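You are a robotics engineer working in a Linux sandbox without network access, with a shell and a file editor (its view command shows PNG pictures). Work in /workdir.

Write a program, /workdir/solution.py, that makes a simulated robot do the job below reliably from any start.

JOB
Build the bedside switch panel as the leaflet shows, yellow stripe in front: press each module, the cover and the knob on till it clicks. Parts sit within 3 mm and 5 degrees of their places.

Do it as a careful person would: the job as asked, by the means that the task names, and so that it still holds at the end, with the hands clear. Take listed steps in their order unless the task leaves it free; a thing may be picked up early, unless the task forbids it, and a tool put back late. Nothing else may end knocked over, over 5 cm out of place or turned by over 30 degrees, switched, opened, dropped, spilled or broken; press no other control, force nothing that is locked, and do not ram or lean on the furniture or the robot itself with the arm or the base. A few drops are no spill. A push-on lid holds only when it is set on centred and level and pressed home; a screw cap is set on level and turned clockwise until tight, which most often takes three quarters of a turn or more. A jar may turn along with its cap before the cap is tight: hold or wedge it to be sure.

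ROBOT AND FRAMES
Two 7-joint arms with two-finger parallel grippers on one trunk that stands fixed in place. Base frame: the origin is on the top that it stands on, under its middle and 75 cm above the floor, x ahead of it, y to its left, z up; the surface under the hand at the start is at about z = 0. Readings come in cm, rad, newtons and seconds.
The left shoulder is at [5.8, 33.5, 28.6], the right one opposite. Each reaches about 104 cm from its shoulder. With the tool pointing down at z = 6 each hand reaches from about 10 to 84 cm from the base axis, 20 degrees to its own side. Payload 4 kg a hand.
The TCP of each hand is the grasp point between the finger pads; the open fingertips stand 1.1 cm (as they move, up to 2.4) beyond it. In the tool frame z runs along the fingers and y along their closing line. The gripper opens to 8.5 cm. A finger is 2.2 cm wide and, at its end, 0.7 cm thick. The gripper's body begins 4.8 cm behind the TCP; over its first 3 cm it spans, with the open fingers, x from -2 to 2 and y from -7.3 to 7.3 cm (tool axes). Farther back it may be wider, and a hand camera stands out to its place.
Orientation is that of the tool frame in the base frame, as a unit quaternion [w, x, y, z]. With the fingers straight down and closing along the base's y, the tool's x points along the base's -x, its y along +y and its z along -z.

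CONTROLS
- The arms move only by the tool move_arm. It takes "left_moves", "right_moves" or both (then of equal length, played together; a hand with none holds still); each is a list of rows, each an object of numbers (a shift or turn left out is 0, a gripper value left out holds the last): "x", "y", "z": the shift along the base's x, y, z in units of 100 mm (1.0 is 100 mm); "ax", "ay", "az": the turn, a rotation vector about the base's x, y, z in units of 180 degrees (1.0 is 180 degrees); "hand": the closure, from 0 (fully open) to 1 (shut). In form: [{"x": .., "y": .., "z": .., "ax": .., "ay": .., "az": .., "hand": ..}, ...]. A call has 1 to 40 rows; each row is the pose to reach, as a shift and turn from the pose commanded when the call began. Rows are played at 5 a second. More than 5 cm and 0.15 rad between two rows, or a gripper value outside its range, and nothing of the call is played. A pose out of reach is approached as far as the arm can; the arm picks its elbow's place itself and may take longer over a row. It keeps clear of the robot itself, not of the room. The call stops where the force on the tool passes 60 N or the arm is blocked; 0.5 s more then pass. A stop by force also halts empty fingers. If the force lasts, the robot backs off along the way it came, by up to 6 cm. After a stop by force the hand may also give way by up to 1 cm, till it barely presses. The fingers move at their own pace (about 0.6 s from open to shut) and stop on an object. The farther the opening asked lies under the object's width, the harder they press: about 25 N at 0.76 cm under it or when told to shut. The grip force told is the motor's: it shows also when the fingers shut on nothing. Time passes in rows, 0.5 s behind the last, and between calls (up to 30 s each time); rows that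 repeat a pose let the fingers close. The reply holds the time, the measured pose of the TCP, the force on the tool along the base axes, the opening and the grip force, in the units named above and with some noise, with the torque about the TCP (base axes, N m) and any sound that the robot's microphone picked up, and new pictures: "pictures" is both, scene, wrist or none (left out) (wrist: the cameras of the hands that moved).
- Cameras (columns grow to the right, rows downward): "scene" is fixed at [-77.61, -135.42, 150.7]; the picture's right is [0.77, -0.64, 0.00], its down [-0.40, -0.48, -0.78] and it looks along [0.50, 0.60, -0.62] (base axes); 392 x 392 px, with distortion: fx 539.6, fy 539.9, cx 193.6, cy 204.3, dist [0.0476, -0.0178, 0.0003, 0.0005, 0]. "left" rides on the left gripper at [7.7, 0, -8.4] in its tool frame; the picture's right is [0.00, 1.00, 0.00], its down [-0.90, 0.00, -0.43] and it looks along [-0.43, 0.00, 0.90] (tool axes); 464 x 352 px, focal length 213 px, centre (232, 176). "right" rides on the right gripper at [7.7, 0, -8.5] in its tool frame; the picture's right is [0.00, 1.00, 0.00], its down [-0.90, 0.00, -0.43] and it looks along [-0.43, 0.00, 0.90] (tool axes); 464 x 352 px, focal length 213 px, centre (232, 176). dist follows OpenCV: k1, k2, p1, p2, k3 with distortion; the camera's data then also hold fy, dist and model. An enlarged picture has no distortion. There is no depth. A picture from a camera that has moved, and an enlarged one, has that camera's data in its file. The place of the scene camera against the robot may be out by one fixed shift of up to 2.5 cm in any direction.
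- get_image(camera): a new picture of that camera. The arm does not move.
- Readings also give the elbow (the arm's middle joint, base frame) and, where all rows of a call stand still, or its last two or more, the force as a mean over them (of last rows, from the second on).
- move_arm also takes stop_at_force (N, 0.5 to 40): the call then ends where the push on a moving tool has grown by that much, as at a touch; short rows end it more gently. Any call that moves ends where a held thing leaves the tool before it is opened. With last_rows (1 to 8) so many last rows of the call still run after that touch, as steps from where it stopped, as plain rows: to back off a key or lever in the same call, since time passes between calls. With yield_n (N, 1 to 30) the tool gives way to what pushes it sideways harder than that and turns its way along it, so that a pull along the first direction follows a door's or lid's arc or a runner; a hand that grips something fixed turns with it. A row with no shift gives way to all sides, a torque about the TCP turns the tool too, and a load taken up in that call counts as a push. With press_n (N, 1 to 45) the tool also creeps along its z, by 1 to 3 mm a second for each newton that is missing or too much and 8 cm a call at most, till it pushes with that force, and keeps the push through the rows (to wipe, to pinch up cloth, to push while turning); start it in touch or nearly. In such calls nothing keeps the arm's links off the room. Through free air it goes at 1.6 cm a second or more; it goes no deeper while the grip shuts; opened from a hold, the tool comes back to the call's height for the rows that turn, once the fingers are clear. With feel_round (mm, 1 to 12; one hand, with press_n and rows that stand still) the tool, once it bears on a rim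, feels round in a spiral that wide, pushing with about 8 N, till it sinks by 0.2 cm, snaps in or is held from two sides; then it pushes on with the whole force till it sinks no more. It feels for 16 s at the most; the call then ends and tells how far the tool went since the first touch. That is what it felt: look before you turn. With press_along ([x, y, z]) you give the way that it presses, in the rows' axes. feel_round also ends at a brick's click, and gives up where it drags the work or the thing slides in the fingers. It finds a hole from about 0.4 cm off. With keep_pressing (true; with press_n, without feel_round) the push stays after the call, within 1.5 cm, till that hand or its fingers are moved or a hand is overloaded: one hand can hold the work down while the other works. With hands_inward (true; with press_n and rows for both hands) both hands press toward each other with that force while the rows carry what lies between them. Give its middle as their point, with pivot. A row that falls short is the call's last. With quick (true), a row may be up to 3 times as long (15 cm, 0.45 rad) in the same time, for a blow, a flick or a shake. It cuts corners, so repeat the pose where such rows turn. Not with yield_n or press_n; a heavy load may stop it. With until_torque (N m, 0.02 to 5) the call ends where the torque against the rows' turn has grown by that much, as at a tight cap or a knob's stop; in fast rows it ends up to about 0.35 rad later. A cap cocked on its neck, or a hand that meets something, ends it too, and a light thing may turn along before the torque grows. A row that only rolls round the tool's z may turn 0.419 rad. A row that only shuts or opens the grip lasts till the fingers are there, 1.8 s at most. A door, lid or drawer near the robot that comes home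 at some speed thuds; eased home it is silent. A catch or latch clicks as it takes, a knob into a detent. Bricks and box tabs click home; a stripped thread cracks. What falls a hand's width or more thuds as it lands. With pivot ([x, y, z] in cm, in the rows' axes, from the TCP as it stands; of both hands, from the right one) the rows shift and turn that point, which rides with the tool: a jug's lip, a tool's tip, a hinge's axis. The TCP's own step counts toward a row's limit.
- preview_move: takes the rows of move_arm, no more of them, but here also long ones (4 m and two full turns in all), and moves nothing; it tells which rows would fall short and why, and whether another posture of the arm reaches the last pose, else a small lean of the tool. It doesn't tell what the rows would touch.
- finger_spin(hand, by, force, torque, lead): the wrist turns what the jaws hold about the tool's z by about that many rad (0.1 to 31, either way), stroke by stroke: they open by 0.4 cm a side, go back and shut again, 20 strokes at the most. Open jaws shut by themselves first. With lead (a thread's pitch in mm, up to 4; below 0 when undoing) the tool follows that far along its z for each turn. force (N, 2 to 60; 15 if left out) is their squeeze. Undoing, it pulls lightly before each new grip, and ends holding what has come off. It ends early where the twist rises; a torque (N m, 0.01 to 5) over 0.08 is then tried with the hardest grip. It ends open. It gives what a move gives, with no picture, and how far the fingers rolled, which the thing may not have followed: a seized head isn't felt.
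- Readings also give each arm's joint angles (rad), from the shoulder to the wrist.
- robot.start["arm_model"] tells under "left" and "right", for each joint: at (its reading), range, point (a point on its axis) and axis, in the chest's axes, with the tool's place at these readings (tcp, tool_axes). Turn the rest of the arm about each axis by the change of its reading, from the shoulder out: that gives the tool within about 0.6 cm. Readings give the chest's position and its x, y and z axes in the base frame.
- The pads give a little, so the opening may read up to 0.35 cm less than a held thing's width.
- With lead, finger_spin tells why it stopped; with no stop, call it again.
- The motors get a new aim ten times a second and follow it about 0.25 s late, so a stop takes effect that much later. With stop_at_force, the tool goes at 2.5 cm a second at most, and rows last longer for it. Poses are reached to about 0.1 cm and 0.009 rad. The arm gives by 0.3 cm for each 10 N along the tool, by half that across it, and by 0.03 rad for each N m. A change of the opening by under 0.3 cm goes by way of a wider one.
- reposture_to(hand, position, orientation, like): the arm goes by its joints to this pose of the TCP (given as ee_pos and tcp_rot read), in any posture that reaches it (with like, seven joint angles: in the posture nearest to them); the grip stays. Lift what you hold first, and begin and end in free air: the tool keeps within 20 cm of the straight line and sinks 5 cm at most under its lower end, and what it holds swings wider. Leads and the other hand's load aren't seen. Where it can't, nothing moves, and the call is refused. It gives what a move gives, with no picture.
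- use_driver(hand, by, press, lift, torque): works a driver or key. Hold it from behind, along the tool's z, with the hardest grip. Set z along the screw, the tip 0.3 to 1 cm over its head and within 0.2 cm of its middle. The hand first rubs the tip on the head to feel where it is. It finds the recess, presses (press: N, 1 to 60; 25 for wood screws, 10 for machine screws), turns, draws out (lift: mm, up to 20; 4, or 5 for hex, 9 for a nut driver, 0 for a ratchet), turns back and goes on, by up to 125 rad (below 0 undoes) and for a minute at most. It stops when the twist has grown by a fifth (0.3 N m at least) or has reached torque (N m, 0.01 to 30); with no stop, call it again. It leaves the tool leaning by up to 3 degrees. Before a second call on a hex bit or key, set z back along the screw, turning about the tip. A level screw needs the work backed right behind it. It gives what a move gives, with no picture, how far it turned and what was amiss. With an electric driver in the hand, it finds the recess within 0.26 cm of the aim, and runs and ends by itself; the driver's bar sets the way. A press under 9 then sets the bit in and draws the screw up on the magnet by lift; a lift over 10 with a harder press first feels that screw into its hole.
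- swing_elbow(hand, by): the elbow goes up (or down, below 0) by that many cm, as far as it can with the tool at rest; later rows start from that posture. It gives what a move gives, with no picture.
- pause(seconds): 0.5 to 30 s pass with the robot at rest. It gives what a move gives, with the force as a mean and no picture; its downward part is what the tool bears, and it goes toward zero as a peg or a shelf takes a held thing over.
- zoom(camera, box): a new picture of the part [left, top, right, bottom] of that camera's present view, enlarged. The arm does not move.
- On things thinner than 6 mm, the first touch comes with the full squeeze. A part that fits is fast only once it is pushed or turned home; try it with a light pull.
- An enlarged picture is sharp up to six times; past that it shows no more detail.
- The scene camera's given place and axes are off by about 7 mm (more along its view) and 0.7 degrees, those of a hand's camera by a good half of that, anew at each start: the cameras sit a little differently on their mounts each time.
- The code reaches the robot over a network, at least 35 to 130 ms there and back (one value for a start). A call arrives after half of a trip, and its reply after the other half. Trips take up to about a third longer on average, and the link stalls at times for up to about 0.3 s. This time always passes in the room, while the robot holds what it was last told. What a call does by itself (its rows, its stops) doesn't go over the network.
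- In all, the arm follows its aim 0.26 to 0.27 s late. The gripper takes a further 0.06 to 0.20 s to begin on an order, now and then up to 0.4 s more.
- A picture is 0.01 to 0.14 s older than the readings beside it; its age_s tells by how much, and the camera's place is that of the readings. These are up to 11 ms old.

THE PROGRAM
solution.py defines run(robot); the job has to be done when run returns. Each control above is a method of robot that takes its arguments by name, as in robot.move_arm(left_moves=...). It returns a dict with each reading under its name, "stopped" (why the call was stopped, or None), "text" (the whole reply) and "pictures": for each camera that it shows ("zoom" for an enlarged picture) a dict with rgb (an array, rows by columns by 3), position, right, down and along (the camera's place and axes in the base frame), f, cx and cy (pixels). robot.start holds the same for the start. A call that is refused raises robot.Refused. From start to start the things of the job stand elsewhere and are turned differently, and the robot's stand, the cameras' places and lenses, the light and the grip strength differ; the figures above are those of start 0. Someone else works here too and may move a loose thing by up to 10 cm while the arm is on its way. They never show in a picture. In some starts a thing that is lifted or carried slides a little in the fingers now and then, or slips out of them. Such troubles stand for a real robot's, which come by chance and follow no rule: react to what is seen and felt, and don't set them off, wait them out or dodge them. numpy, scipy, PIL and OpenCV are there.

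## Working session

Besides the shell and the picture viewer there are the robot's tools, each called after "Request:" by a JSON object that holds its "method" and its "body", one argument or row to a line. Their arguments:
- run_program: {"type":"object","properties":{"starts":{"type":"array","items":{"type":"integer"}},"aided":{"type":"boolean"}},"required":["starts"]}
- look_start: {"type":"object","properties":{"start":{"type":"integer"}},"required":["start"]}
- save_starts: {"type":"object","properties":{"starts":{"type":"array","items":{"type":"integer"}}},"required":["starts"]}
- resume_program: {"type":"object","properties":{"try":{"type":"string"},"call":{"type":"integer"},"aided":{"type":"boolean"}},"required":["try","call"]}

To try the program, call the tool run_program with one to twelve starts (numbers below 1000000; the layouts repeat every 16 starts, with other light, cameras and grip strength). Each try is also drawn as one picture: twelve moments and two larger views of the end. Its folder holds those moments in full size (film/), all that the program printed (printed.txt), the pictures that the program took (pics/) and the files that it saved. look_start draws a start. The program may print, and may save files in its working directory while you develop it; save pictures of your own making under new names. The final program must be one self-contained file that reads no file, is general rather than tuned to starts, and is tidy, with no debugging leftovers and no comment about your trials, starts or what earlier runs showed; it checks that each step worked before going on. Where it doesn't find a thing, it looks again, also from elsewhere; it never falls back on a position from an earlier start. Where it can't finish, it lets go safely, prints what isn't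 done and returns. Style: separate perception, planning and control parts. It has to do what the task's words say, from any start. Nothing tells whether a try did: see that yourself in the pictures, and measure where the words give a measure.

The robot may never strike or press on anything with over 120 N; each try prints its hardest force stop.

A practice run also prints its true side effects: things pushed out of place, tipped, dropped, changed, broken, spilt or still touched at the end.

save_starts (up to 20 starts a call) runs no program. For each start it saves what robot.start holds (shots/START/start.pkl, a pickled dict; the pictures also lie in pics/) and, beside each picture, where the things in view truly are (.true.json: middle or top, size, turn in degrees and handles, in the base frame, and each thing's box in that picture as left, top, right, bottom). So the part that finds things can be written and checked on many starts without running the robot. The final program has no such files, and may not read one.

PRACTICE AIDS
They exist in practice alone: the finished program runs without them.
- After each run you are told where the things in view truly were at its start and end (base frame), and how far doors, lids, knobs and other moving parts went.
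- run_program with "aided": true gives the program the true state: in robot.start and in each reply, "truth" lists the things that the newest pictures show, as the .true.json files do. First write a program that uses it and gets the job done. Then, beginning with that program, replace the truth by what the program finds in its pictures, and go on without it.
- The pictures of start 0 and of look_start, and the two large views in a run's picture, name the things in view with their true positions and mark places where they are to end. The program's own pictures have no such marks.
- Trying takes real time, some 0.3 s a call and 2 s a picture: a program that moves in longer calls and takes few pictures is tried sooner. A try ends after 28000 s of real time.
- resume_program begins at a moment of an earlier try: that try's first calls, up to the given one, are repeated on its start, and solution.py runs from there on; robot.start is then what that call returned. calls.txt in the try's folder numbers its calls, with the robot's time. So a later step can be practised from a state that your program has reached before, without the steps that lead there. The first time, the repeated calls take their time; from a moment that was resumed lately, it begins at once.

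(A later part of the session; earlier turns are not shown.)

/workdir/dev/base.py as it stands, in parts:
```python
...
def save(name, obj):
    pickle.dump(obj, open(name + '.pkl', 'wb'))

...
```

Request:
{"method": "run_program", "body": {
  "starts": [9011,9013,9016,9017,9018,9019,9020,9023,9025,9028,9031,9038]
}}

```text
start 9011: the program ran to its end; ended at 192 s after 67 calls; force stops 0; side effects: none; picture: runs/026_start9011/film.png
truly, at the start (base frame, cm): switch frame middle [23.7, 5.6, 1.8], turned -164.0 degrees; fan module middle [22.0, 32.0, 3.0], turned -90.0 degrees; light module middle [31.0, 29.0, 2.6], turned -90.0 degrees; light module middle [22.0, 42.0, 2.6], turned -90.0 degrees; privacy module middle [29.5, 41.2, 2.6], turned -63.0 degrees; charger module middle [31.0, 35.5, 2.5], turned -90.0 degrees; three pin module middle [22.0, -12.0, 2.5], turned -90.0 degrees; fan knob middle [22.0, -22.0, 1.6], turned -90.0 degrees; cover plate middle [31.0, -17.0, 2.1], turned -90.0 degrees; kettle lid middle [48.4, 38.6, 19.2], turned to -0.0 degrees (shut 0.0, open 80.0); kettle switch middle [47.8, 28.4, 19.7], turned to 0.0 degrees (shut 0.0, open 14.0); kettle middle [48.2, 35.8, 10.8], turned -93.0 degrees; kettle base middle [48.4, 38.5, 1.2], turned -93.0 degrees; glass middle [40.5, 54.4, 5.0], turned -70.0 degrees; switch panel leaflet middle [51.2, -17.5, 13.3], turned -90.0 degrees; kettle plug middle [67.9, 50.9, 7.0], turned -90.0 degrees
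truly, at the end (base frame, cm): switch frame middle [23.7, 5.6, 1.8], turned -164.0 degrees; fan module middle [22.0, 32.0, 3.0], turned -90.0 degrees; light module middle [31.0, 29.0, 2.6], turned -90.0 degrees; light module middle [22.0, 42.0, 2.6], turned -90.0 degrees; privacy module middle [29.5, 41.2, 2.6], turned -63.0 degrees; charger module middle [31.0, 35.5, 2.5], turned -90.0 degrees; three pin module middle [22.0, -12.0, 2.5], turned -90.0 degrees; fan knob middle [22.0, -22.0, 1.6], turned -90.0 degrees; cover plate middle [31.0, -17.0, 2.1], turned -90.0 degrees; kettle lid middle [48.4, 38.6, 19.2], turned to -0.0 degrees (shut 0.0, open 80.0); kettle switch middle [47.8, 28.4, 19.7], turned to 0.0 degrees (shut 0.0, open 14.0); lid middle [53.5, -52.0, 21.0], turned -80.0 degrees; lid middle [53.0, -63.0, 21.0], turned -110.0 degrees; kettle middle [48.2, 35.8, 10.8], turned -93.0 degrees; still water bottle middle [53.5, -52.0, 10.7], turned -80.0 degrees; mug middle [30.0, -48.5, 4.3], turned -140.0 degrees
truly, parts that move: kettle lid turns from 0 (shut) to 80 (open) degrees: -0 at the start, -0 to -0 on the way, -0 at the end; kettle switch turns from 0 (shut) to 14 (open) degrees: 0 at the start, 0 to 0 on the way, 0 at the end; middle desk drawer slides from 0 (shut) to 350 (open) mm: 0 at the start, 0 to 0 on the way, 0 at the end
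Setback: the frame did not stay where it was.
Setback: the frame did not stay where it was.
Setback: the frame did not stay where it was.
Setback: the frame did not stay where it was.
Not done: turning the stripe to the front, the fan module, the light module, the light module, the privacy module, the charger module, the three pin module, the cover, the knob.

start 9013: the program ran to its end; ended at 468 s after 232 calls; force stops 0; side effects: none; picture: runs/026_start9013/film.png
truly, at the start (base frame, cm): switch frame middle [23.9, -5.5, 1.8], turned 180.0 degrees; fan module middle [17.0, 17.0, 3.0], turned -90.0 degrees; light module middle [25.8, 15.9, 2.6], turned -90.0 degrees; light module middle [17.0, 27.0, 2.6], turned -90.0 degrees; privacy module middle [26.0, 27.0, 2.6], turned -90.0 degrees; charger module middle [24.7, 21.0, 2.5], turned -45.0 degrees; three pin module middle [17.6, -26.4, 2.5], turned -88.0 degrees; fan knob middle [17.9, -36.4, 1.6], turned -88.0 degrees; cover plate middle [26.8, -31.2, 2.1], turned -88.0 degrees; kettle switch middle [42.8, 13.4, 19.7], turned to 0.0 degrees (shut 0.0, open 14.0); kettle lid middle [43.4, 23.6, 19.2], turned to -0.0 degrees (shut 0.0, open 80.0); kettle middle [43.2, 20.8, 10.8], turned -93.0 degrees; kettle cord middle [54.2, 10.6, 0.4]; switch panel leaflet middle [46.2, -32.5, 13.3], turned -90.0 degrees; kettle base middle [43.4, 23.5, 1.2], turned -93.0 degrees; kettle plug middle [62.9, 35.9, 7.0], turned -90.0 degrees
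truly, at the end (base frame, cm): switch frame middle [24.0, -4.4, 1.8], turned -90.0 degrees; fan module middle [23.9, 2.3, 3.5], turned -90.0 degrees; light module middle [24.0, -1.0, 3.1], turned -89.0 degrees; light module middle [24.0, -3.3, 3.1], turned -89.0 degrees; privacy module middle [24.0, -5.5, 3.1], turned -90.0 degrees; charger module middle [24.0, -7.8, 3.0], turned -89.0 degrees; three pin module middle [24.0, -11.2, 3.0], turned -90.0 degrees; fan knob middle [23.9, 2.3, 5.4], turned -88.0 degrees; cover plate middle [24.0, -4.4, 4.0], turned -90.0 degrees; kettle lid middle [43.4, 23.6, 19.2], turned to -0.0 degrees (shut 0.0, open 80.0); kettle switch middle [42.8, 13.4, 19.7], turned to 0.0 degrees (shut 0.0, open 14.0); lid middle [48.5, -67.0, 21.0], turned -80.0 degrees; switch panel leaflet middle [46.2, -32.5, 13.3], turned -90.0 degrees; glass middle [35.5, 39.4, 5.0], turned -70.0 degrees; kettle middle [43.2, 20.8, 10.8], turned -93.0 degrees; kettle plug middle [62.9, 35.9, 7.0], turned -90.0 degrees
truly, parts that move: kettle switch turns from 0 (shut) to 14 (open) degrees: 0 at the start, 0 to 0 on the way, 0 at the end; kettle lid turns from 0 (shut) to 80 (open) degrees: -0 at the start, -0 to -0 on the way, -0 at the end; spray trigger turns from 0 (shut) to 20 (open) degrees: -0 at the start, -0 to -0 on the way, -0 at the end; middle desk drawer slides from 0 (shut) to 350 (open) mm: 0 at the start, 0 to 0 on the way, 0 at the end; left desk drawer slides from 0 (shut) to 350 (open) mm: 0 at the start, 0 to 0 on the way, 0 at the end
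The panel is built.

start 9016: the program ran to its end; ended at 500 s after 247 calls; force stops 0; side effects: none; picture: runs/026_start9016/film.png
truly, at the start (base frame, cm): switch frame middle [21.6, -1.9, 1.8], turned -172.0 degrees; fan module middle [23.3, 28.7, 3.0], turned -163.0 degrees; light module middle [31.0, 24.0, 2.6], turned -90.0 degrees; light module middle [21.6, 35.6, 2.6], turned 22.0 degrees; privacy module middle [29.3, 37.8, 2.6], turned -157.0 degrees; charger module middle [29.8, 29.2, 2.5], turned 34.0 degrees; three pin module middle [22.0, -17.0, 2.5], turned -90.0 degrees; fan knob middle [22.0, -27.0, 1.6], turned -90.0 degrees; cover plate middle [31.0, -22.0, 2.1], turned -90.0 degrees; kettle switch middle [47.8, 23.4, 19.7], turned to 0.0 degrees (shut 0.0, open 14.0); kettle lid middle [48.4, 33.6, 19.2], turned to -0.0 degrees (shut 0.0, open 80.0); switch panel leaflet middle [51.2, -22.5, 13.3], turned -90.0 degrees; kettle middle [48.2, 30.8, 10.8], turned -93.0 degrees; cover board middle [26.5, -22.0, 0.8], turned -90.0 degrees; kettle base middle [48.4, 33.5, 1.2], turned -93.0 degrees; kettle cord middle [59.2, 20.6, 0.4]
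truly, at the end (base frame, cm): switch frame middle [21.4, 4.4, 1.8], turned -90.0 degrees; fan module middle [21.4, 11.2, 3.5], turned -90.0 degrees; light module middle [21.4, 7.8, 3.1], turned -90.0 degrees; light module middle [21.4, 5.5, 3.1], turned -90.0 degrees; privacy module middle [21.4, 3.3, 3.2], turned -90.0 degrees; charger module middle [21.4, 1.0, 3.0], turned 90.0 degrees; three pin module middle [21.4, -2.3, 3.0], turned -90.0 degrees; fan knob middle [21.4, 11.2, 5.4], turned -90.0 degrees; cover plate middle [21.4, 4.4, 4.0], turned -90.0 degrees; kettle lid middle [48.4, 33.6, 19.2], turned to -0.0 degrees (shut 0.0, open 80.0); kettle switch middle [47.8, 23.4, 19.7], turned to 0.0 degrees (shut 0.0, open 14.0); lid middle [53.5, -57.0, 21.0], turned -80.0 degrees; hair dryer middle [46.0, 77.4, 41.8], turned -89.0 degrees; kettle middle [48.2, 30.8, 10.8], turned -93.0 degrees; lid middle [53.0, -68.0, 21.0], turned -110.0 degrees; switch panel leaflet middle [51.2, -22.5, 13.3], turned -90.0 degrees
truly, parts that move: kettle switch turns from 0 (shut) to 14 (open) degrees: 0 at the start, 0 to 0 on the way, 0 at the end; kettle lid turns from 0 (shut) to 80 (open) degrees: -0 at the start, -0 to -0 on the way, -0 at the end; spray trigger turns from 0 (shut) to 20 (open) degrees: -0 at the start, -0 to -0 on the way, -0 at the end; middle desk drawer slides from 0 (shut) to 350 (open) mm: 0 at the start, 0 to 0 on the way, 0 at the end; left desk drawer slides from 0 (shut) to 350 (open) mm: 0 at the start, 0 to 0 on the way, 0 at the end
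Setback: the light module slipped out of the fingers.
Setback: the knob does not go in.
The panel is built.

start 9017: the program ran to its end; ended at 457 s after 221 calls; force stops 0; side effects: none; picture: runs/026_start9017/film.png
truly, at the start (base frame, cm): switch frame middle [27.0, 4.0, 1.8], turned 10.0 degrees; light module middle [31.0, 24.0, 2.6], turned -90.0 degrees; light module middle [22.0, 37.0, 2.6], turned -90.0 degrees; privacy module middle [31.0, 37.0, 2.6], turned -90.0 degrees; charger module middle [31.0, 30.5, 2.5], turned -90.0 degrees; fan knob middle [22.0, -27.0, 1.6], turned -90.0 degrees; cover plate middle [31.0, -22.0, 2.1], turned -90.0 degrees; kettle switch middle [47.8, 23.4, 19.7], turned to 0.0 degrees (shut 0.0, open 14.0); kettle lid middle [48.4, 33.6, 19.2], turned to -0.0 degrees (shut 0.0, open 80.0); kettle middle [48.2, 30.8, 10.8], turned -93.0 degrees; switch panel leaflet middle [51.2, -22.5, 13.3], turned -90.0 degrees; kettle base middle [48.3, 33.5, 1.2], turned -93.0 degrees; kettle cord middle [59.2, 20.6, 0.4]; glass middle [40.5, 49.4, 5.0], turned -70.0 degrees; module board middle [26.5, 30.5, 0.4], turned -90.0 degrees; cover board middle [26.5, -22.0, 0.8], turned -90.0 degrees
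truly, at the end (base frame, cm): switch frame middle [27.0, 5.0, 1.8], turned -90.0 degrees; fan module middle [27.0, 11.8, 3.5], turned -90.0 degrees; light module middle [27.0, 8.4, 3.1], turned -90.0 degrees; light module middle [27.0, 6.2, 3.1], turned -90.0 degrees; privacy module middle [27.0, 3.9, 3.1], turned -90.0 degrees; charger module middle [27.0, 1.7, 3.0], turned -90.0 degrees; three pin module middle [27.0, -1.7, 3.0], turned -90.0 degrees; fan knob middle [27.0, 11.8, 5.4], turned -91.0 degrees; cover plate middle [27.0, 5.0, 4.0], turned -90.0 degrees; kettle lid middle [48.4, 33.6, 19.2], turned to -0.0 degrees (shut 0.0, open 80.0); kettle switch middle [47.8, 23.4, 19.7], turned to 0.0 degrees (shut 0.0, open 14.0); lid middle [53.5, -57.0, 21.0], turned -80.0 degrees; hair dryer middle [46.0, 77.4, 41.8], turned -89.0 degrees; kettle middle [48.2, 30.8, 10.8], turned -93.0 degrees; lid middle [53.0, -68.0, 21.0], turned -110.0 degrees; switch panel leaflet middle [51.2, -22.5, 13.3], turned -90.0 degrees
truly, parts that move: kettle switch turns from 0 (shut) to 14 (open) degrees: 0 at the start, 0 to 0 on the way, 0 at the end; kettle lid turns from 0 (shut) to 80 (open) degrees: -0 at the start, -0 to -0 on the way, -0 at the end; middle desk drawer slides from 0 (shut) to 350 (open) mm: 0 at the start, 0 to 0 on the way, 0 at the end; left desk drawer slides from 0 (shut) to 350 (open) mm: 0 at the start, 0 to 0 on the way, 0 at the end; spare socket switch turns from 0 (shut) to 14 (open) degrees: 0 at the start, 0 to 0 on the way, 0 at the end
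The panel is built.

start 9018: the program ran to its end; ended at 598 s after 275 calls; force stops 0; side effects: none; picture: runs/026_start9018/film.png
truly, at the start (base frame, cm): switch frame middle [12.6, 1.0, 1.8], turned -87.0 degrees; fan module middle [22.0, 22.0, 3.0], turned -90.0 degrees; light module middle [31.0, 19.0, 2.6], turned -90.0 degrees; light module middle [20.8, 30.4, 2.6], turned 163.0 degrees; privacy module middle [31.0, 32.0, 2.6], turned -90.0 degrees; charger module middle [30.3, 26.9, 2.5], turned 121.0 degrees; three pin module middle [22.0, -22.0, 2.5], turned -90.0 degrees; fan knob middle [22.0, -32.0, 1.6], turned -90.0 degrees; cover plate middle [31.0, -27.0, 2.1], turned -90.0 degrees; kettle switch middle [47.8, 18.4, 19.7], turned to 0.0 degrees (shut 0.0, open 14.0); kettle lid middle [48.4, 28.6, 19.2], turned to -0.0 degrees (shut 0.0, open 80.0); switch panel leaflet middle [49.8, -27.3, 13.3], turned -91.0 degrees; kettle middle [48.2, 25.8, 10.8], turned -93.0 degrees; cover board middle [26.5, -27.0, 0.8], turned -90.0 degrees; kettle base middle [48.4, 28.5, 1.2], turned -93.0 degrees; kettle cord middle [59.2, 15.6, 0.4]
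truly, at the end (base frame, cm): switch frame middle [20.3, 6.9, 1.8], turned -90.0 degrees; fan module middle [20.3, 13.7, 3.5], turned -90.0 degrees; light module middle [20.3, 10.3, 3.1], turned -90.0 degrees; light module middle [20.3, 8.1, 3.1], turned -90.0 degrees; privacy module middle [20.3, 5.8, 3.1], turned -91.0 degrees; charger module middle [20.3, 3.5, 3.0], turned 89.0 degrees; three pin module middle [20.3, 0.2, 3.0], turned -91.0 degrees; fan knob middle [20.3, 13.7, 5.4], turned -90.0 degrees; cover plate middle [20.3, 6.9, 4.0], turned -90.0 degrees; kettle lid middle [48.4, 28.6, 19.2], turned to -0.0 degrees (shut 0.0, open 80.0); hair dryer middle [46.0, 72.4, 41.8], turned -89.0 degrees; kettle switch middle [47.8, 18.4, 19.7], turned to 0.0 degrees (shut 0.0, open 14.0); lid middle [53.5, -62.0, 21.0], turned -80.0 degrees; coiled cord middle [42.4, 74.1, 26.4]; switch panel leaflet middle [49.8, -27.3, 13.3], turned -91.0 degrees; kettle middle [48.2, 25.8, 10.8], turned -93.0 degrees
truly, parts that move: kettle switch turns from 0 (shut) to 14 (open) degrees: 0 at the start, 0 to 0 on the way, 0 at the end; kettle lid turns from 0 (shut) to 80 (open) degrees: -0 at the start, -0 to -0 on the way, -0 at the end; middle desk drawer slides from 0 (shut) to 350 (open) mm: 0 at the start, 0 to 0 on the way, 0 at the end; left desk drawer slides from 0 (shut) to 350 (open) mm: 0 at the start, 0 to 0 on the way, 0 at the end
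Setback: the privacy module does not go in.
Setback: the cover slipped out of the fingers.
Setback: the knob does not go in.
The panel is built.

start 9019: the program ran to its end; ended at 451 s after 228 calls; force stops 0; side effects: none; picture: runs/026_start9019/film.png
truly, at the start (base frame, cm): switch frame middle [18.9, 8.9, 1.8], turned 176.0 degrees; fan module middle [22.0, 32.0, 3.0], turned -90.0 degrees; light module middle [31.0, 29.0, 2.6], turned -90.0 degrees; light module middle [22.0, 42.0, 2.6], turned -90.0 degrees; privacy module middle [29.2, 41.8, 2.6], turned -69.0 degrees; charger module middle [31.0, 35.5, 2.5], turned -90.0 degrees; three pin module middle [22.0, -12.0, 2.5], turned -90.0 degrees; cover plate middle [31.0, -17.0, 2.1], turned -90.0 degrees; kettle lid middle [48.4, 38.6, 19.2], turned to -0.0 degrees (shut 0.0, open 80.0); switch panel leaflet middle [51.2, -17.5, 13.3], turned -90.0 degrees; kettle switch middle [47.8, 28.4, 19.7], turned to 0.0 degrees (shut 0.0, open 14.0); spray trigger middle [52.6, 65.9, 16.7], turned to -0.0 degrees (shut 0.0, open 20.0); kettle middle [48.2, 35.8, 10.8], turned -93.0 degrees; glass middle [40.5, 54.4, 5.0], turned -70.0 degrees; spray bottle middle [50.5, 65.1, 10.3], turned -160.0 degrees; kettle plug middle [67.9, 50.9, 7.0], turned -90.0 degrees
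truly, at the end (base frame, cm): switch frame middle [22.8, 10.0, 1.8], turned -90.0 degrees; fan module middle [22.8, 16.7, 3.5], turned -90.0 degrees; light module middle [22.8, 13.4, 3.1], turned -90.0 degrees; light module middle [22.8, 11.1, 3.1], turned -90.0 degrees; privacy module middle [22.7, 8.9, 3.1], turned -90.0 degrees; charger module middle [22.8, 6.6, 3.0], turned -90.0 degrees; three pin module middle [22.8, 3.2, 3.0], turned -90.0 degrees; fan knob middle [22.8, 16.7, 5.4], turned -73.0 degrees; cover plate middle [22.8, 10.0, 4.0], turned -90.0 degrees; kettle lid middle [48.4, 38.6, 19.2], turned to -0.0 degrees (shut 0.0, open 80.0); kettle switch middle [47.8, 28.4, 19.7], turned to 0.0 degrees (shut 0.0, open 14.0); lid middle [53.5, -52.0, 21.0], turned -80.0 degrees; lid middle [53.0, -63.0, 21.0], turned -110.0 degrees; kettle middle [48.2, 35.8, 10.8], turned -93.0 degrees; spray trigger middle [52.6, 65.9, 16.7], turned to -0.0 degrees (shut 0.0, open 20.0); still water bottle middle [53.5, -52.0, 10.7], turned -80.0 degrees
truly, parts that move: kettle lid turns from 0 (shut) to 80 (open) degrees: -0 at the start, -0 to -0 on the way, -0 at the end; kettle switch turns from 0 (shut) to 14 (open) degrees: 0 at the start, 0 to 0 on the way, 0 at the end; spray trigger turns from 0 (shut) to 20 (open) degrees: -0 at the start, -0 to -0 on the way, -0 at the end; middle desk drawer slides from 0 (shut) to 350 (open) mm: 0 at the start, 0 to 0 on the way, 0 at the end; left desk drawer slides from 0 (shut) to 350 (open) mm: 0 at the start, 0 to 0 on the way, 0 at the end
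Setback: the fingers met something at the frame.
Setback: the frame has moved.
Setback: the cover is not seen in the fingers.
The panel is built.

start 9020: the program ran to its end; ended at 477 s after 227 calls; force stops 0; side effects: none; picture: runs/026_start9020/film.png
truly, at the start (base frame, cm): switch frame middle [19.8, -1.0, 1.8], turned 4.0 degrees; fan module middle [21.7, 20.1, 3.0], turned 106.0 degrees; light module middle [29.6, 20.6, 2.6], turned 32.0 degrees; light module middle [22.0, 32.0, 2.6], turned -90.0 degrees; privacy module middle [31.0, 32.0, 2.6], turned -90.0 degrees; charger module middle [31.0, 25.5, 2.5], turned -90.0 degrees; three pin module middle [22.6, -20.8, 2.5], turned -89.0 degrees; fan knob middle [22.8, -30.8, 1.6], turned -89.0 degrees; cover plate middle [31.7, -25.6, 2.1], turned -89.0 degrees; kettle switch middle [47.8, 18.4, 19.7], turned to 0.0 degrees (shut 0.0, open 14.0); kettle lid middle [48.4, 28.6, 19.2], turned to -0.0 degrees (shut 0.0, open 80.0); kettle middle [48.2, 25.8, 10.8], turned -93.0 degrees; switch panel leaflet middle [51.2, -27.5, 13.3], turned -90.0 degrees; kettle base middle [48.4, 28.5, 1.2], turned -93.0 degrees; kettle cord middle [59.2, 15.6, 0.4]; module board middle [26.5, 25.5, 0.4], turned -90.0 degrees
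truly, at the end (base frame, cm): switch frame middle [21.0, 1.0, 1.8], turned -90.0 degrees; fan module middle [21.0, 7.7, 3.5], turned -89.0 degrees; light module middle [21.0, 4.4, 3.1], turned -90.0 degrees; light module middle [21.0, 2.1, 3.2], turned -89.0 degrees; privacy module middle [21.0, -0.1, 3.1], turned -90.0 degrees; charger module middle [21.1, -2.4, 3.0], turned -90.0 degrees; three pin module middle [21.1, -5.8, 3.0], turned -89.0 degrees; fan knob middle [21.0, 7.7, 5.4], turned -89.0 degrees; cover plate middle [21.0, 1.0, 4.0], turned -89.0 degrees; kettle lid middle [48.4, 28.6, 19.2], turned to -0.0 degrees (shut 0.0, open 80.0); hair dryer middle [46.0, 72.4, 41.8], turned -89.0 degrees; kettle switch middle [47.8, 18.4, 19.7], turned to 0.0 degrees (shut 0.0, open 14.0); lid middle [53.5, -62.0, 21.0], turned -80.0 degrees; coiled cord middle [42.4, 74.1, 26.4]; switch panel leaflet middle [51.2, -27.5, 13.3], turned -90.0 degrees; kettle middle [48.2, 25.8, 10.8], turned -93.0 degrees
truly, parts that move: kettle switch turns from 0 (shut) to 14 (open) degrees: 0 at the start, 0 to 0 on the way, 0 at the end; kettle lid turns from 0 (shut) to 80 (open) degrees: -0 at the start, -0 to -0 on the way, -0 at the end; spare socket switch turns from 0 (shut) to 14 (open) degrees: 0 at the start, 0 to 0 on the way, 0 at the end; spray trigger turns from 0 (shut) to 20 (open) degrees: -0 at the start, -0 to -0 on the way, -0 at the end; middle desk drawer slides from 0 (shut) to 350 (open) mm: 0 at the start, 0 to 0 on the way, 0 at the end; left desk drawer slides from 0 (shut) to 350 (open) mm: 0 at the start, 0 to 0 on the way, 0 at the end
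Setback: the fingers met something at the frame.
The panel is built.

start 9023: the program ran to its end; ended at 532 s after 236 calls; force stops 0; side effects: none; picture: runs/026_start9023/film.png
truly, at the start (base frame, cm): switch frame middle [14.4, -5.9, 1.8], turned 92.0 degrees; fan module middle [23.7, 17.4, 3.0], turned -150.0 degrees; light module middle [31.0, 14.0, 2.6], turned -90.0 degrees; light module middle [22.0, 27.0, 2.6], turned -90.0 degrees; privacy module middle [31.0, 27.0, 2.6], turned -90.0 degrees; charger module middle [30.1, 21.5, 2.5], turned 26.0 degrees; three pin module middle [22.0, -27.0, 2.5], turned -90.0 degrees; fan knob middle [22.0, -37.0, 1.6], turned -90.0 degrees; cover plate middle [31.0, -32.0, 2.1], turned -90.0 degrees; kettle switch middle [47.8, 13.4, 19.7], turned to 0.0 degrees (shut 0.0, open 14.0); kettle lid middle [48.4, 23.6, 19.2], turned to -0.0 degrees (shut 0.0, open 80.0); switch panel leaflet middle [51.2, -32.5, 13.3], turned -90.0 degrees; kettle middle [48.2, 20.8, 10.8], turned -93.0 degrees; kettle base middle [48.4, 23.5, 1.2], turned -93.0 degrees; kettle cord middle [59.2, 10.6, 0.4]; module board middle [26.5, 20.5, 0.4], turned -90.0 degrees
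truly, at the end (base frame, cm): switch frame middle [21.6, -5.1, 1.8], turned -90.0 degrees; fan module middle [21.6, 1.7, 3.5], turned -90.0 degrees; light module middle [21.6, -1.7, 3.1], turned -90.0 degrees; light module middle [21.6, -4.0, 3.1], turned -90.0 degrees; privacy module middle [21.6, -6.2, 3.1], turned -90.0 degrees; charger module middle [21.7, -8.5, 3.0], turned -90.0 degrees; three pin module middle [21.6, -11.8, 3.0], turned -90.0 degrees; fan knob middle [21.6, 1.7, 5.4], turned -90.0 degrees; cover plate middle [21.6, -5.1, 4.0], turned -90.0 degrees; hair dryer middle [46.0, 67.4, 41.8], turned -89.0 degrees; kettle lid middle [48.4, 23.6, 19.2], turned to -0.0 degrees (shut 0.0, open 80.0); spray trigger middle [51.1, 50.7, 16.7], turned to -0.0 degrees (shut 0.0, open 20.0); coiled cord middle [42.3, 69.1, 26.4]; kettle switch middle [47.8, 13.4, 19.7], turned to 0.0 degrees (shut 0.0, open 14.0); lid middle [53.5, -67.0, 21.0], turned -80.0 degrees; switch panel leaflet middle [51.2, -32.5, 13.3], turned -90.0 degrees
truly, parts that move: kettle switch turns from 0 (shut) to 14 (open) degrees: 0 at the start, 0 to 0 on the way, 0 at the end; kettle lid turns from 0 (shut) to 80 (open) degrees: -0 at the start, -0 to -0 on the way, -0 at the end; spray trigger turns from 0 (shut) to 20 (open) degrees: -0 at the start, -0 to -0 on the way, -0 at the end; middle desk drawer slides from 0 (shut) to 350 (open) mm: 0 at the start, 0 to 0 on the way, 0 at the end; left desk drawer slides from 0 (shut) to 350 (open) mm: 0 at the start, 0 to 0 on the way, 0 at the end
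The panel is built.

start 9025: the program ran to its end; ended at 573 s after 271 calls; force stops 0; side effects: none; picture: runs/026_start9025/film.png
truly, at the start (base frame, cm): switch frame middle [19.2, 8.8, 1.8], turned -85.0 degrees; fan module middle [18.1, 32.9, 3.0], turned -166.0 degrees; light module middle [26.0, 29.0, 2.6], turned -90.0 degrees; light module middle [17.0, 42.0, 2.6], turned -90.0 degrees; privacy module middle [26.0, 42.0, 2.6], turned -90.0 degrees; charger module middle [26.0, 35.5, 2.5], turned -90.0 degrees; three pin module middle [17.0, -12.0, 2.5], turned -90.0 degrees; cover plate middle [26.0, -17.0, 2.1], turned -90.0 degrees; kettle lid middle [43.4, 38.6, 19.2], turned to -0.0 degrees (shut 0.0, open 80.0); spray trigger middle [41.9, 70.3, 16.7], turned to -0.0 degrees (shut 0.0, open 20.0); kettle switch middle [42.8, 28.4, 19.7], turned to 0.0 degrees (shut 0.0, open 14.0); switch panel leaflet middle [44.3, -17.4, 13.3], turned -92.0 degrees; kettle middle [43.2, 35.8, 10.8], turned -93.0 degrees; hair dryer middle [41.0, 82.4, 41.8], turned -89.0 degrees; glass middle [35.5, 54.4, 5.0], turned -70.0 degrees; kettle plug middle [62.9, 50.9, 7.0], turned -90.0 degrees
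truly, at the end (base frame, cm): switch frame middle [19.2, 8.8, 1.8], turned -85.0 degrees; fan module middle [18.6, 15.5, 3.5], turned -85.0 degrees; light module middle [18.9, 12.2, 3.1], turned -85.0 degrees; light module middle [19.1, 9.9, 3.2], turned -84.0 degrees; privacy module middle [19.3, 7.7, 3.1], turned -85.0 degrees; charger module middle [19.5, 5.5, 3.0], turned 95.0 degrees; three pin module middle [19.8, 2.1, 3.0], turned -84.0 degrees; fan knob middle [18.6, 15.5, 5.4], turned -84.0 degrees; cover plate middle [19.2, 8.8, 4.0], turned -85.0 degrees; kettle lid middle [43.4, 38.6, 19.2], turned to -0.0 degrees (shut 0.0, open 80.0); lid middle [48.5, -52.0, 21.0], turned -80.0 degrees; kettle switch middle [42.8, 28.4, 19.7], turned to 0.0 degrees (shut 0.0, open 14.0); lid middle [48.0, -63.0, 21.0], turned -110.0 degrees; kettle middle [43.2, 35.8, 10.8], turned -93.0 degrees; still water bottle middle [48.5, -52.0, 10.7], turned -80.0 degrees; spray trigger middle [41.9, 70.3, 16.7], turned to -0.0 degrees (shut 0.0, open 20.0)
truly, parts that move: kettle lid turns from 0 (shut) to 80 (open) degrees: -0 at the start, -0 to -0 on the way, -0 at the end; spray trigger turns from 0 (shut) to 20 (open) degrees: -0 at the start, -0 to -0 on the way, -0 at the end; kettle switch turns from 0 (shut) to 14 (open) degrees: 0 at the start, 0 to 0 on the way, 0 at the end; spare socket switch turns from 0 (shut) to 14 (open) degrees: 0 at the start, 0 to 0 on the way, 0 at the end; middle desk drawer slides from 0 (shut) to 350 (open) mm: 0 at the start, 0 to 0 on the way, 0 at the end; left desk drawer slides from 0 (shut) to 350 (open) mm: 0 at the start, 0 to 0 on the way, 0 at the end
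Setback: the light module does not go in.
Setback: the privacy module does not go in.
Setback: the charger module does not go in.
The panel is built.

start 9028: the program ran to its end; ended at 447 s after 215 calls; force stops 0; side effects: none; picture: runs/026_start9028/film.png
truly, at the start (base frame, cm): switch frame middle [20.7, -5.8, 1.8], turned -91.0 degrees; fan module middle [17.0, 17.0, 3.0], turned -90.0 degrees; light module middle [25.1, 15.7, 2.6], turned 12.0 degrees; light module middle [17.0, 27.0, 2.6], turned -90.0 degrees; privacy module middle [26.0, 27.0, 2.6], turned -90.0 degrees; charger module middle [24.5, 22.0, 2.5], turned 137.0 degrees; three pin module middle [17.5, -26.8, 2.5], turned -88.0 degrees; fan knob middle [17.9, -36.8, 1.6], turned -88.0 degrees; cover plate middle [26.7, -31.5, 2.1], turned -88.0 degrees; kettle switch middle [42.8, 13.4, 19.7], turned to 0.0 degrees (shut 0.0, open 14.0); kettle lid middle [43.4, 23.6, 19.2], turned to -0.0 degrees (shut 0.0, open 80.0); kettle middle [43.2, 20.8, 10.8], turned -93.0 degrees; switch panel leaflet middle [44.1, -32.0, 13.3], turned -89.0 degrees; kettle cord middle [54.2, 10.6, 0.4]; kettle base middle [43.4, 23.5, 1.2], turned -93.0 degrees; module board middle [21.5, 20.5, 0.4], turned -90.0 degrees
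truly, at the end (base frame, cm): switch frame middle [20.7, -5.8, 1.8], turned -91.0 degrees; fan module middle [20.8, 0.9, 3.5], turned -91.0 degrees; light module middle [20.8, -2.4, 3.1], turned -90.0 degrees; light module middle [20.7, -4.7, 3.1], turned -91.0 degrees; privacy module middle [20.7, -6.9, 3.1], turned -92.0 degrees; charger module middle [20.7, -9.2, 3.0], turned 89.0 degrees; three pin module middle [20.6, -12.6, 3.0], turned -91.0 degrees; fan knob middle [20.8, 0.9, 5.4], turned -90.0 degrees; cover plate middle [20.7, -5.8, 4.0], turned -91.0 degrees; kettle lid middle [43.4, 23.6, 19.2], turned to -0.0 degrees (shut 0.0, open 80.0); kettle switch middle [42.8, 13.4, 19.7], turned to 0.0 degrees (shut 0.0, open 14.0); lid middle [48.5, -67.0, 21.0], turned -80.0 degrees; switch panel leaflet middle [44.1, -32.0, 13.3], turned -89.0 degrees; glass middle [35.5, 39.4, 5.0], turned -70.0 degrees; kettle middle [43.2, 20.8, 10.8], turned -93.0 degrees; kettle plug middle [62.9, 35.9, 7.0], turned -90.0 degrees
truly, parts that move: kettle switch turns from 0 (shut) to 14 (open) degrees: 0 at the start, 0 to 0 on the way, 0 at the end; kettle lid turns from 0 (shut) to 80 (open) degrees: -0 at the start, -0 to -0 on the way, -0 at the end; middle desk drawer slides from 0 (shut) to 350 (open) mm: 0 at the start, 0 to 0 on the way, 0 at the end
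The panel is built.

start 9031: the program ran to its end; ended at 440 s after 213 calls; force stops 0; side effects: none; picture: runs/026_start9031/film.png
truly, at the start (base frame, cm): switch frame middle [24.5, -10.7, 1.8], turned -91.0 degrees; fan module middle [23.1, 14.0, 3.0], turned -80.0 degrees; light module middle [31.0, 9.0, 2.6], turned -90.0 degrees; light module middle [21.2, 21.4, 2.6], turned -178.0 degrees; privacy module middle [30.0, 22.5, 2.6], turned -49.0 degrees; charger module middle [29.7, 14.9, 2.5], turned -62.0 degrees; three pin module middle [22.0, -32.0, 2.5], turned -90.0 degrees; fan knob middle [22.0, -42.0, 1.6], turned -90.0 degrees; cover plate middle [31.0, -37.0, 2.1], turned -90.0 degrees; kettle switch middle [47.8, 8.4, 19.7], turned to 0.0 degrees (shut 0.0, open 14.0); kettle lid middle [48.4, 18.6, 19.2], turned to -0.0 degrees (shut 0.0, open 80.0); switch panel leaflet middle [47.7, -36.7, 13.3], turned -88.0 degrees; kettle middle [48.2, 15.8, 10.8], turned -93.0 degrees; kettle cord middle [59.2, 5.6, 0.4]; spare socket switch middle [64.1, -55.3, 6.4], turned to 0.0 degrees (shut 0.0, open 14.0); kettle base middle [48.4, 18.5, 1.2], turned -93.0 degrees
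truly, at the end (base frame, cm): switch frame middle [24.5, -10.7, 1.8], turned -91.0 degrees; fan module middle [24.7, -4.0, 3.5], turned -91.0 degrees; light module middle [24.6, -7.3, 3.1], turned -91.0 degrees; light module middle [24.6, -9.6, 3.1], turned -91.0 degrees; privacy module middle [24.5, -11.8, 3.1], turned -91.0 degrees; charger module middle [24.5, -14.1, 3.0], turned -91.0 degrees; three pin module middle [24.4, -17.5, 3.0], turned -91.0 degrees; fan knob middle [24.7, -4.0, 5.4], turned -91.0 degrees; cover plate middle [24.5, -10.7, 4.0], turned -91.0 degrees; hair dryer middle [46.0, 62.4, 41.8], turned -89.0 degrees; coiled cord middle [42.3, 64.1, 26.4]; spray trigger middle [49.1, 49.4, 16.7], turned to -0.0 degrees (shut 0.0, open 20.0); kettle lid middle [48.4, 18.6, 19.2], turned to -0.0 degrees (shut 0.0, open 80.0); switch panel leaflet middle [47.7, -36.7, 13.3], turned -88.0 degrees; spray bottle middle [46.9, 49.0, 10.3], turned -168.0 degrees; kettle switch middle [47.8, 8.4, 19.7], turned to 0.0 degrees (shut 0.0, open 14.0)
truly, parts that move: kettle switch turns from 0 (shut) to 14 (open) degrees: 0 at the start, 0 to 0 on the way, 0 at the end; kettle lid turns from 0 (shut) to 80 (open) degrees: -0 at the start, -0 to -0 on the way, -0 at the end; spare socket switch turns from 0 (shut) to 14 (open) degrees: 0 at the start, 0 to 0 on the way, 0 at the end; spray trigger turns from 0 (shut) to 20 (open) degrees: -0 at the start, -0 to -0 on the way, -0 at the end; middle desk drawer slides from 0 (shut) to 350 (open) mm: 0 at the start, 0 to 0 on the way, 0 at the end; left desk drawer slides from 0 (shut) to 350 (open) mm: 0 at the start, 0 to 0 on the way, 0 at the end
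The panel is built.

start 9038: the program ran to its end; ended at 545 s after 253 calls; force stops 0; side effects: none; picture: runs/026_start9038/film.png
truly, at the start (base frame, cm): switch frame middle [21.0, 10.0, 1.8], turned -90.0 degrees; fan module middle [17.0, 32.0, 3.0], turned -90.0 degrees; light module middle [26.0, 29.0, 2.6], turned -90.0 degrees; light module middle [17.0, 42.0, 2.6], turned -90.0 degrees; privacy module middle [26.0, 42.0, 2.6], turned -90.0 degrees; charger module middle [26.0, 35.5, 2.5], turned -90.0 degrees; three pin module middle [17.0, -12.0, 2.5], turned -90.0 degrees; cover plate middle [26.0, -17.0, 2.1], turned -90.0 degrees; kettle lid middle [43.4, 38.6, 19.2], turned to -0.0 degrees (shut 0.0, open 80.0); kettle switch middle [42.8, 28.4, 19.7], turned to 0.0 degrees (shut 0.0, open 14.0); kettle middle [43.2, 35.8, 10.8], turned -93.0 degrees; switch panel leaflet middle [46.5, -17.3, 13.3], turned -90.0 degrees; spray trigger middle [41.1, 69.6, 16.7], turned to -0.0 degrees (shut 0.0, open 20.0); kettle base middle [43.3, 38.5, 1.2], turned -93.0 degrees; glass middle [35.5, 54.4, 5.0], turned -70.0 degrees; kettle plug middle [62.9, 51.0, 7.0], turned -90.0 degrees
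truly, at the end (base frame, cm): switch frame middle [21.0, 10.0, 1.8], turned -90.0 degrees; fan module middle [21.0, 16.8, 3.5], turned -90.0 degrees; light module middle [21.0, 13.4, 3.1], turned -90.0 degrees; light module middle [21.0, 11.1, 3.1], turned -89.0 degrees; privacy module middle [21.0, 8.9, 3.2], turned -90.0 degrees; charger module middle [21.0, 6.6, 3.0], turned 90.0 degrees; three pin module middle [21.0, 3.3, 3.0], turned -90.0 degrees; fan knob middle [21.0, 16.8, 5.4], turned -90.0 degrees; cover plate middle [21.0, 10.0, 4.0], turned -90.0 degrees; kettle lid middle [43.4, 38.6, 19.2], turned to -0.0 degrees (shut 0.0, open 80.0); lid middle [48.5, -52.0, 21.0], turned -80.0 degrees; kettle switch middle [42.8, 28.4, 19.7], turned to 0.0 degrees (shut 0.0, open 14.0); lid middle [48.0, -63.0, 21.0], turned -110.0 degrees; kettle middle [43.2, 35.8, 10.8], turned -93.0 degrees; still water bottle middle [48.5, -52.0, 10.7], turned -80.0 degrees; spray trigger middle [41.1, 69.6, 16.7], turned to -0.0 degrees (shut 0.0, open 20.0)
truly, parts that move: kettle lid turns from 0 (shut) to 80 (open) degrees: -0 at the start, -0 to -0 on the way, -0 at the end; kettle switch turns from 0 (shut) to 14 (open) degrees: 0 at the start, 0 to 0 on the way, 0 at the end; spray trigger turns from 0 (shut) to 20 (open) degrees: -0 at the start, -0 to -0 on the way, -0 at the end; spare socket switch turns from 0 (shut) to 14 (open) degrees: 0 at the start, 0 to 0 on the way, 0 at the end; middle desk drawer slides from 0 (shut) to 350 (open) mm: 0 at the start, 0 to 0 on the way, 0 at the end; left desk drawer slides from 0 (shut) to 350 (open) mm: 0 at the start, 0 to 0 on the way, 0 at the end
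Setback: the knob does not go in.
The panel is built.
```

```bash
cd /workdir; ls runs/026_start9011/pics | grep png | tr '\n' ' '; cat runs/026_start9011/pics/$(ls runs/026_start9011/pics | grep zoom.json | head -1); echo; python3 - <<'EOF'
import glob
from PIL import Image
fs=sorted(glob.glob('runs/026_start9011/pics/*zoom.png'))[:12]
w,h=348,264
o=Image.new('RGB',(4*w,3*h))
for i,f in enumerate(fs): o.paste(Image.open(f).convert('RGB').resize((w,h)),((i%4)*w,(i//4)*h))
o.save('/tmp/c9011.png')
EOF
sed -n 1,50p dev/tools.py; cat dev/tail_resume.py
```

```text
000_left.png 000_right.png 000_scene.png 011_zoom.png 015_zoom.png 018_zoom.png 020_zoom.png 023_zoom.png 025_zoom.png 032_zoom.png 036_zoom.png 039_zoom.png 041_zoom.png 044_zoom.png 046_zoom.png 052_zoom.png 056_zoom.png 059_zoom.png 061_zoom.png 064_zoom.png 066_zoom.png 073_zoom.png 077_zoom.png 080_zoom.png 082_zoom.png 085_zoom.png 087_zoom.png {"position": [33.91, -11.95, 39.43], "right": [-0.0017, -1.0, 0.0046], "down": [-0.9015, 0.0034, 0.4326], "along": [-0.4326, -0.0035, -0.9016], "f": 213.0, "cx": 232.0, "cy": 176.0, "age_s": 0.103}
import sys; sys.path.insert(0,'/workdir/dev')
from sol import *
import time, show
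from PIL import Image
np.set_printoptions(precision=2,suppress=True,linewidth=190)
def getview(log,n,corr=None):
    name,kw,r=log[n]; s=kw['camera']
    k=n
    while s+'_ee_pos' not in log[k][2]: k-=1
    q=log[k][2]; w,x,y,z=q[s+'_tcp_rot']
    v=View(r['pictures']['zoom'],pose(q[s+'_ee_pos'],Rotation.from_quat((x,y,z,w)).as_matrix()),q[s+'_finger_gap'],np.eye(4) if corr is None else corr[s])
    v.rgb=r['pictures']['zoom']['rgb']; v.side=s; v.truth=r.get('truth',[])
    return v
def overlay(view, things, k=2, gain=1.3, others=()):
    im = cv2.resize(np.clip(view.rgb * gain, 0, 255).astype(np.uint8), None, fx=k, fy=k, interpolation=cv2.INTER_CUBIC)
    for t in things:
        shape,T=t.kind.shape,t.pose
        M = match_edges(view, shape, T, 0.08, [o for o in others if o is not t]); idx, m, n, w = M.chosen, M.pixels, M.normal, M.strength
        if not len(idx): continue
        uv = view.project(apply(T, shape.points[idx])); r = abs(((uv - m) * n).sum(1))
        for p, ri, wi in zip(uv, r, w):
            cv2.circle(im, (int((p[0] * k - .5) * 16), int((p[1] * k - .5) * 16)), 20, (0, 255, 0) if ri < max(1,.05*view.scale(T[:3,3])) and wi > 0.1 else (255, 0, 255), -1, cv2.LINE_AA, 4)
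    return im
def sheet(ims,cols,path='/workdir/view/a.png'):
    ims=list(ims)
    while len(ims)%cols: ims.append(np.zeros_like(ims[0]))
    Image.fromarray(np.vstack([np.hstack(ims[i:i+cols]) for i in range(0,len(ims),cols)])).save(path)
KINDS={'fan module':FAN,'light module':LIGHT,'privacy module':PRIVACY,'charger module':CHARGER,'three pin module':SOCKET,'cover plate':COVER,'fan knob':KNOB,'switch frame':FRAME}
HALF={FAN:2.15,LIGHT:1.8,PRIVACY:1.8,CHARGER:1.65,SOCKET:1.65,COVER:.5,KNOB:.8,FRAME:1.75}
def truth(r):
    out=[]
    for t in r if isinstance(r,list) else r.get('truth',[]):
        if t['name'] in KINDS:
            k=KINDS[t['name']]; c=t['centre']; z=c[2]-HALF[k]
            for lv in (0,.8,1.6):
                if abs(z-lv)<.07: z=lv
            th=Thing(k,shift(c[0],c[1],z)@turn(Z,t['yaw'])); th.tilt=t['tilt']; th.c=c; out.append(th)
    return out
def corrections(log):
    corr={}
    zs=[n for n,(name,kw,r) in enumerate(log) if name=='zoom']
    F=[t for t in truth(log[zs[1]][2])+truth(log[zs[0]][2]) if t.kind is FRAME][0].pose
    k=4 if log[zs[5]][1]["camera"]==log[zs[2]][1]["camera"] else 3
    for ns in (zs[2:2+k],zs[2+k:2+2*k]):
        V=[getview(log,n) for n in ns]
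        corr[V[0].side],F=calibrate(V,F)
    return corr,F
def crop(v,things,size=400,gain=2.0,r=None,others=()):
    t=things[0]; im=overlay(v,things,4,gain,others) if v.scale(t.centre)<30 else overlay(v,things,2,gain,others); k=im.shape[0]//v.rgb.shape[0]
    c=(v.project(t.centre)*k).astype(int); r=int(v.scale(t.centre)*(r or norm(t.kind.size)*.6)*k); p=2000
# development only: goes on from a recorded state
_RUN, _CALL = '/workdir/runs/022_start5009', 170
def _resumed(self):
    st = [s for k, nm, s in pickle.load(open(_RUN + '/states.pkl', 'rb')) if k == _CALL][0]
    names = {k.name: k for k in (FAN, LIGHT, PRIVACY, CHARGER, SOCKET, COVER, KNOB)}
    self.done = LEAFLET[:st['done']]
    for _, size, T, _s in st['boards']:
        shape = Shape(1); shape.solid((0, 0, BOARD_TOP / 2), size); self.boards.append(Thing(Kind('board', shape, size), T))
    self.loose = [Thing(names[n], T, s) for n, _, T, s in st['loose']]
    self.frame = Thing(panel(self.done), st['frame'][2], st['frame'][3]); self.border = st['border']; self.lost_at = st['lost_at']
    for s in SIDES:
        self.hands[s].correction = st['corr'][s]; self.hands[s].read(self.robot._r.start)
    for step in LEAFLET[len(self.done):]:
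        if not self.persist(self.mount, step, self.clicks, attempts=5): break
        self.done.append(step); self.frame.kind = panel(self.done); self.lost_at = None
    self.withdraw(); print('done', len(self.done))
Job.run = _resumed
_init = Recorder.__init__
def _init2(self, robot):
    _init(self, robot); self.start = pickle.load(open(_RUN + '/log.pkl', 'rb'))[0][2]; self.log[0] = ('start', {}, self.start)
Recorder.__init__ = _init2
```

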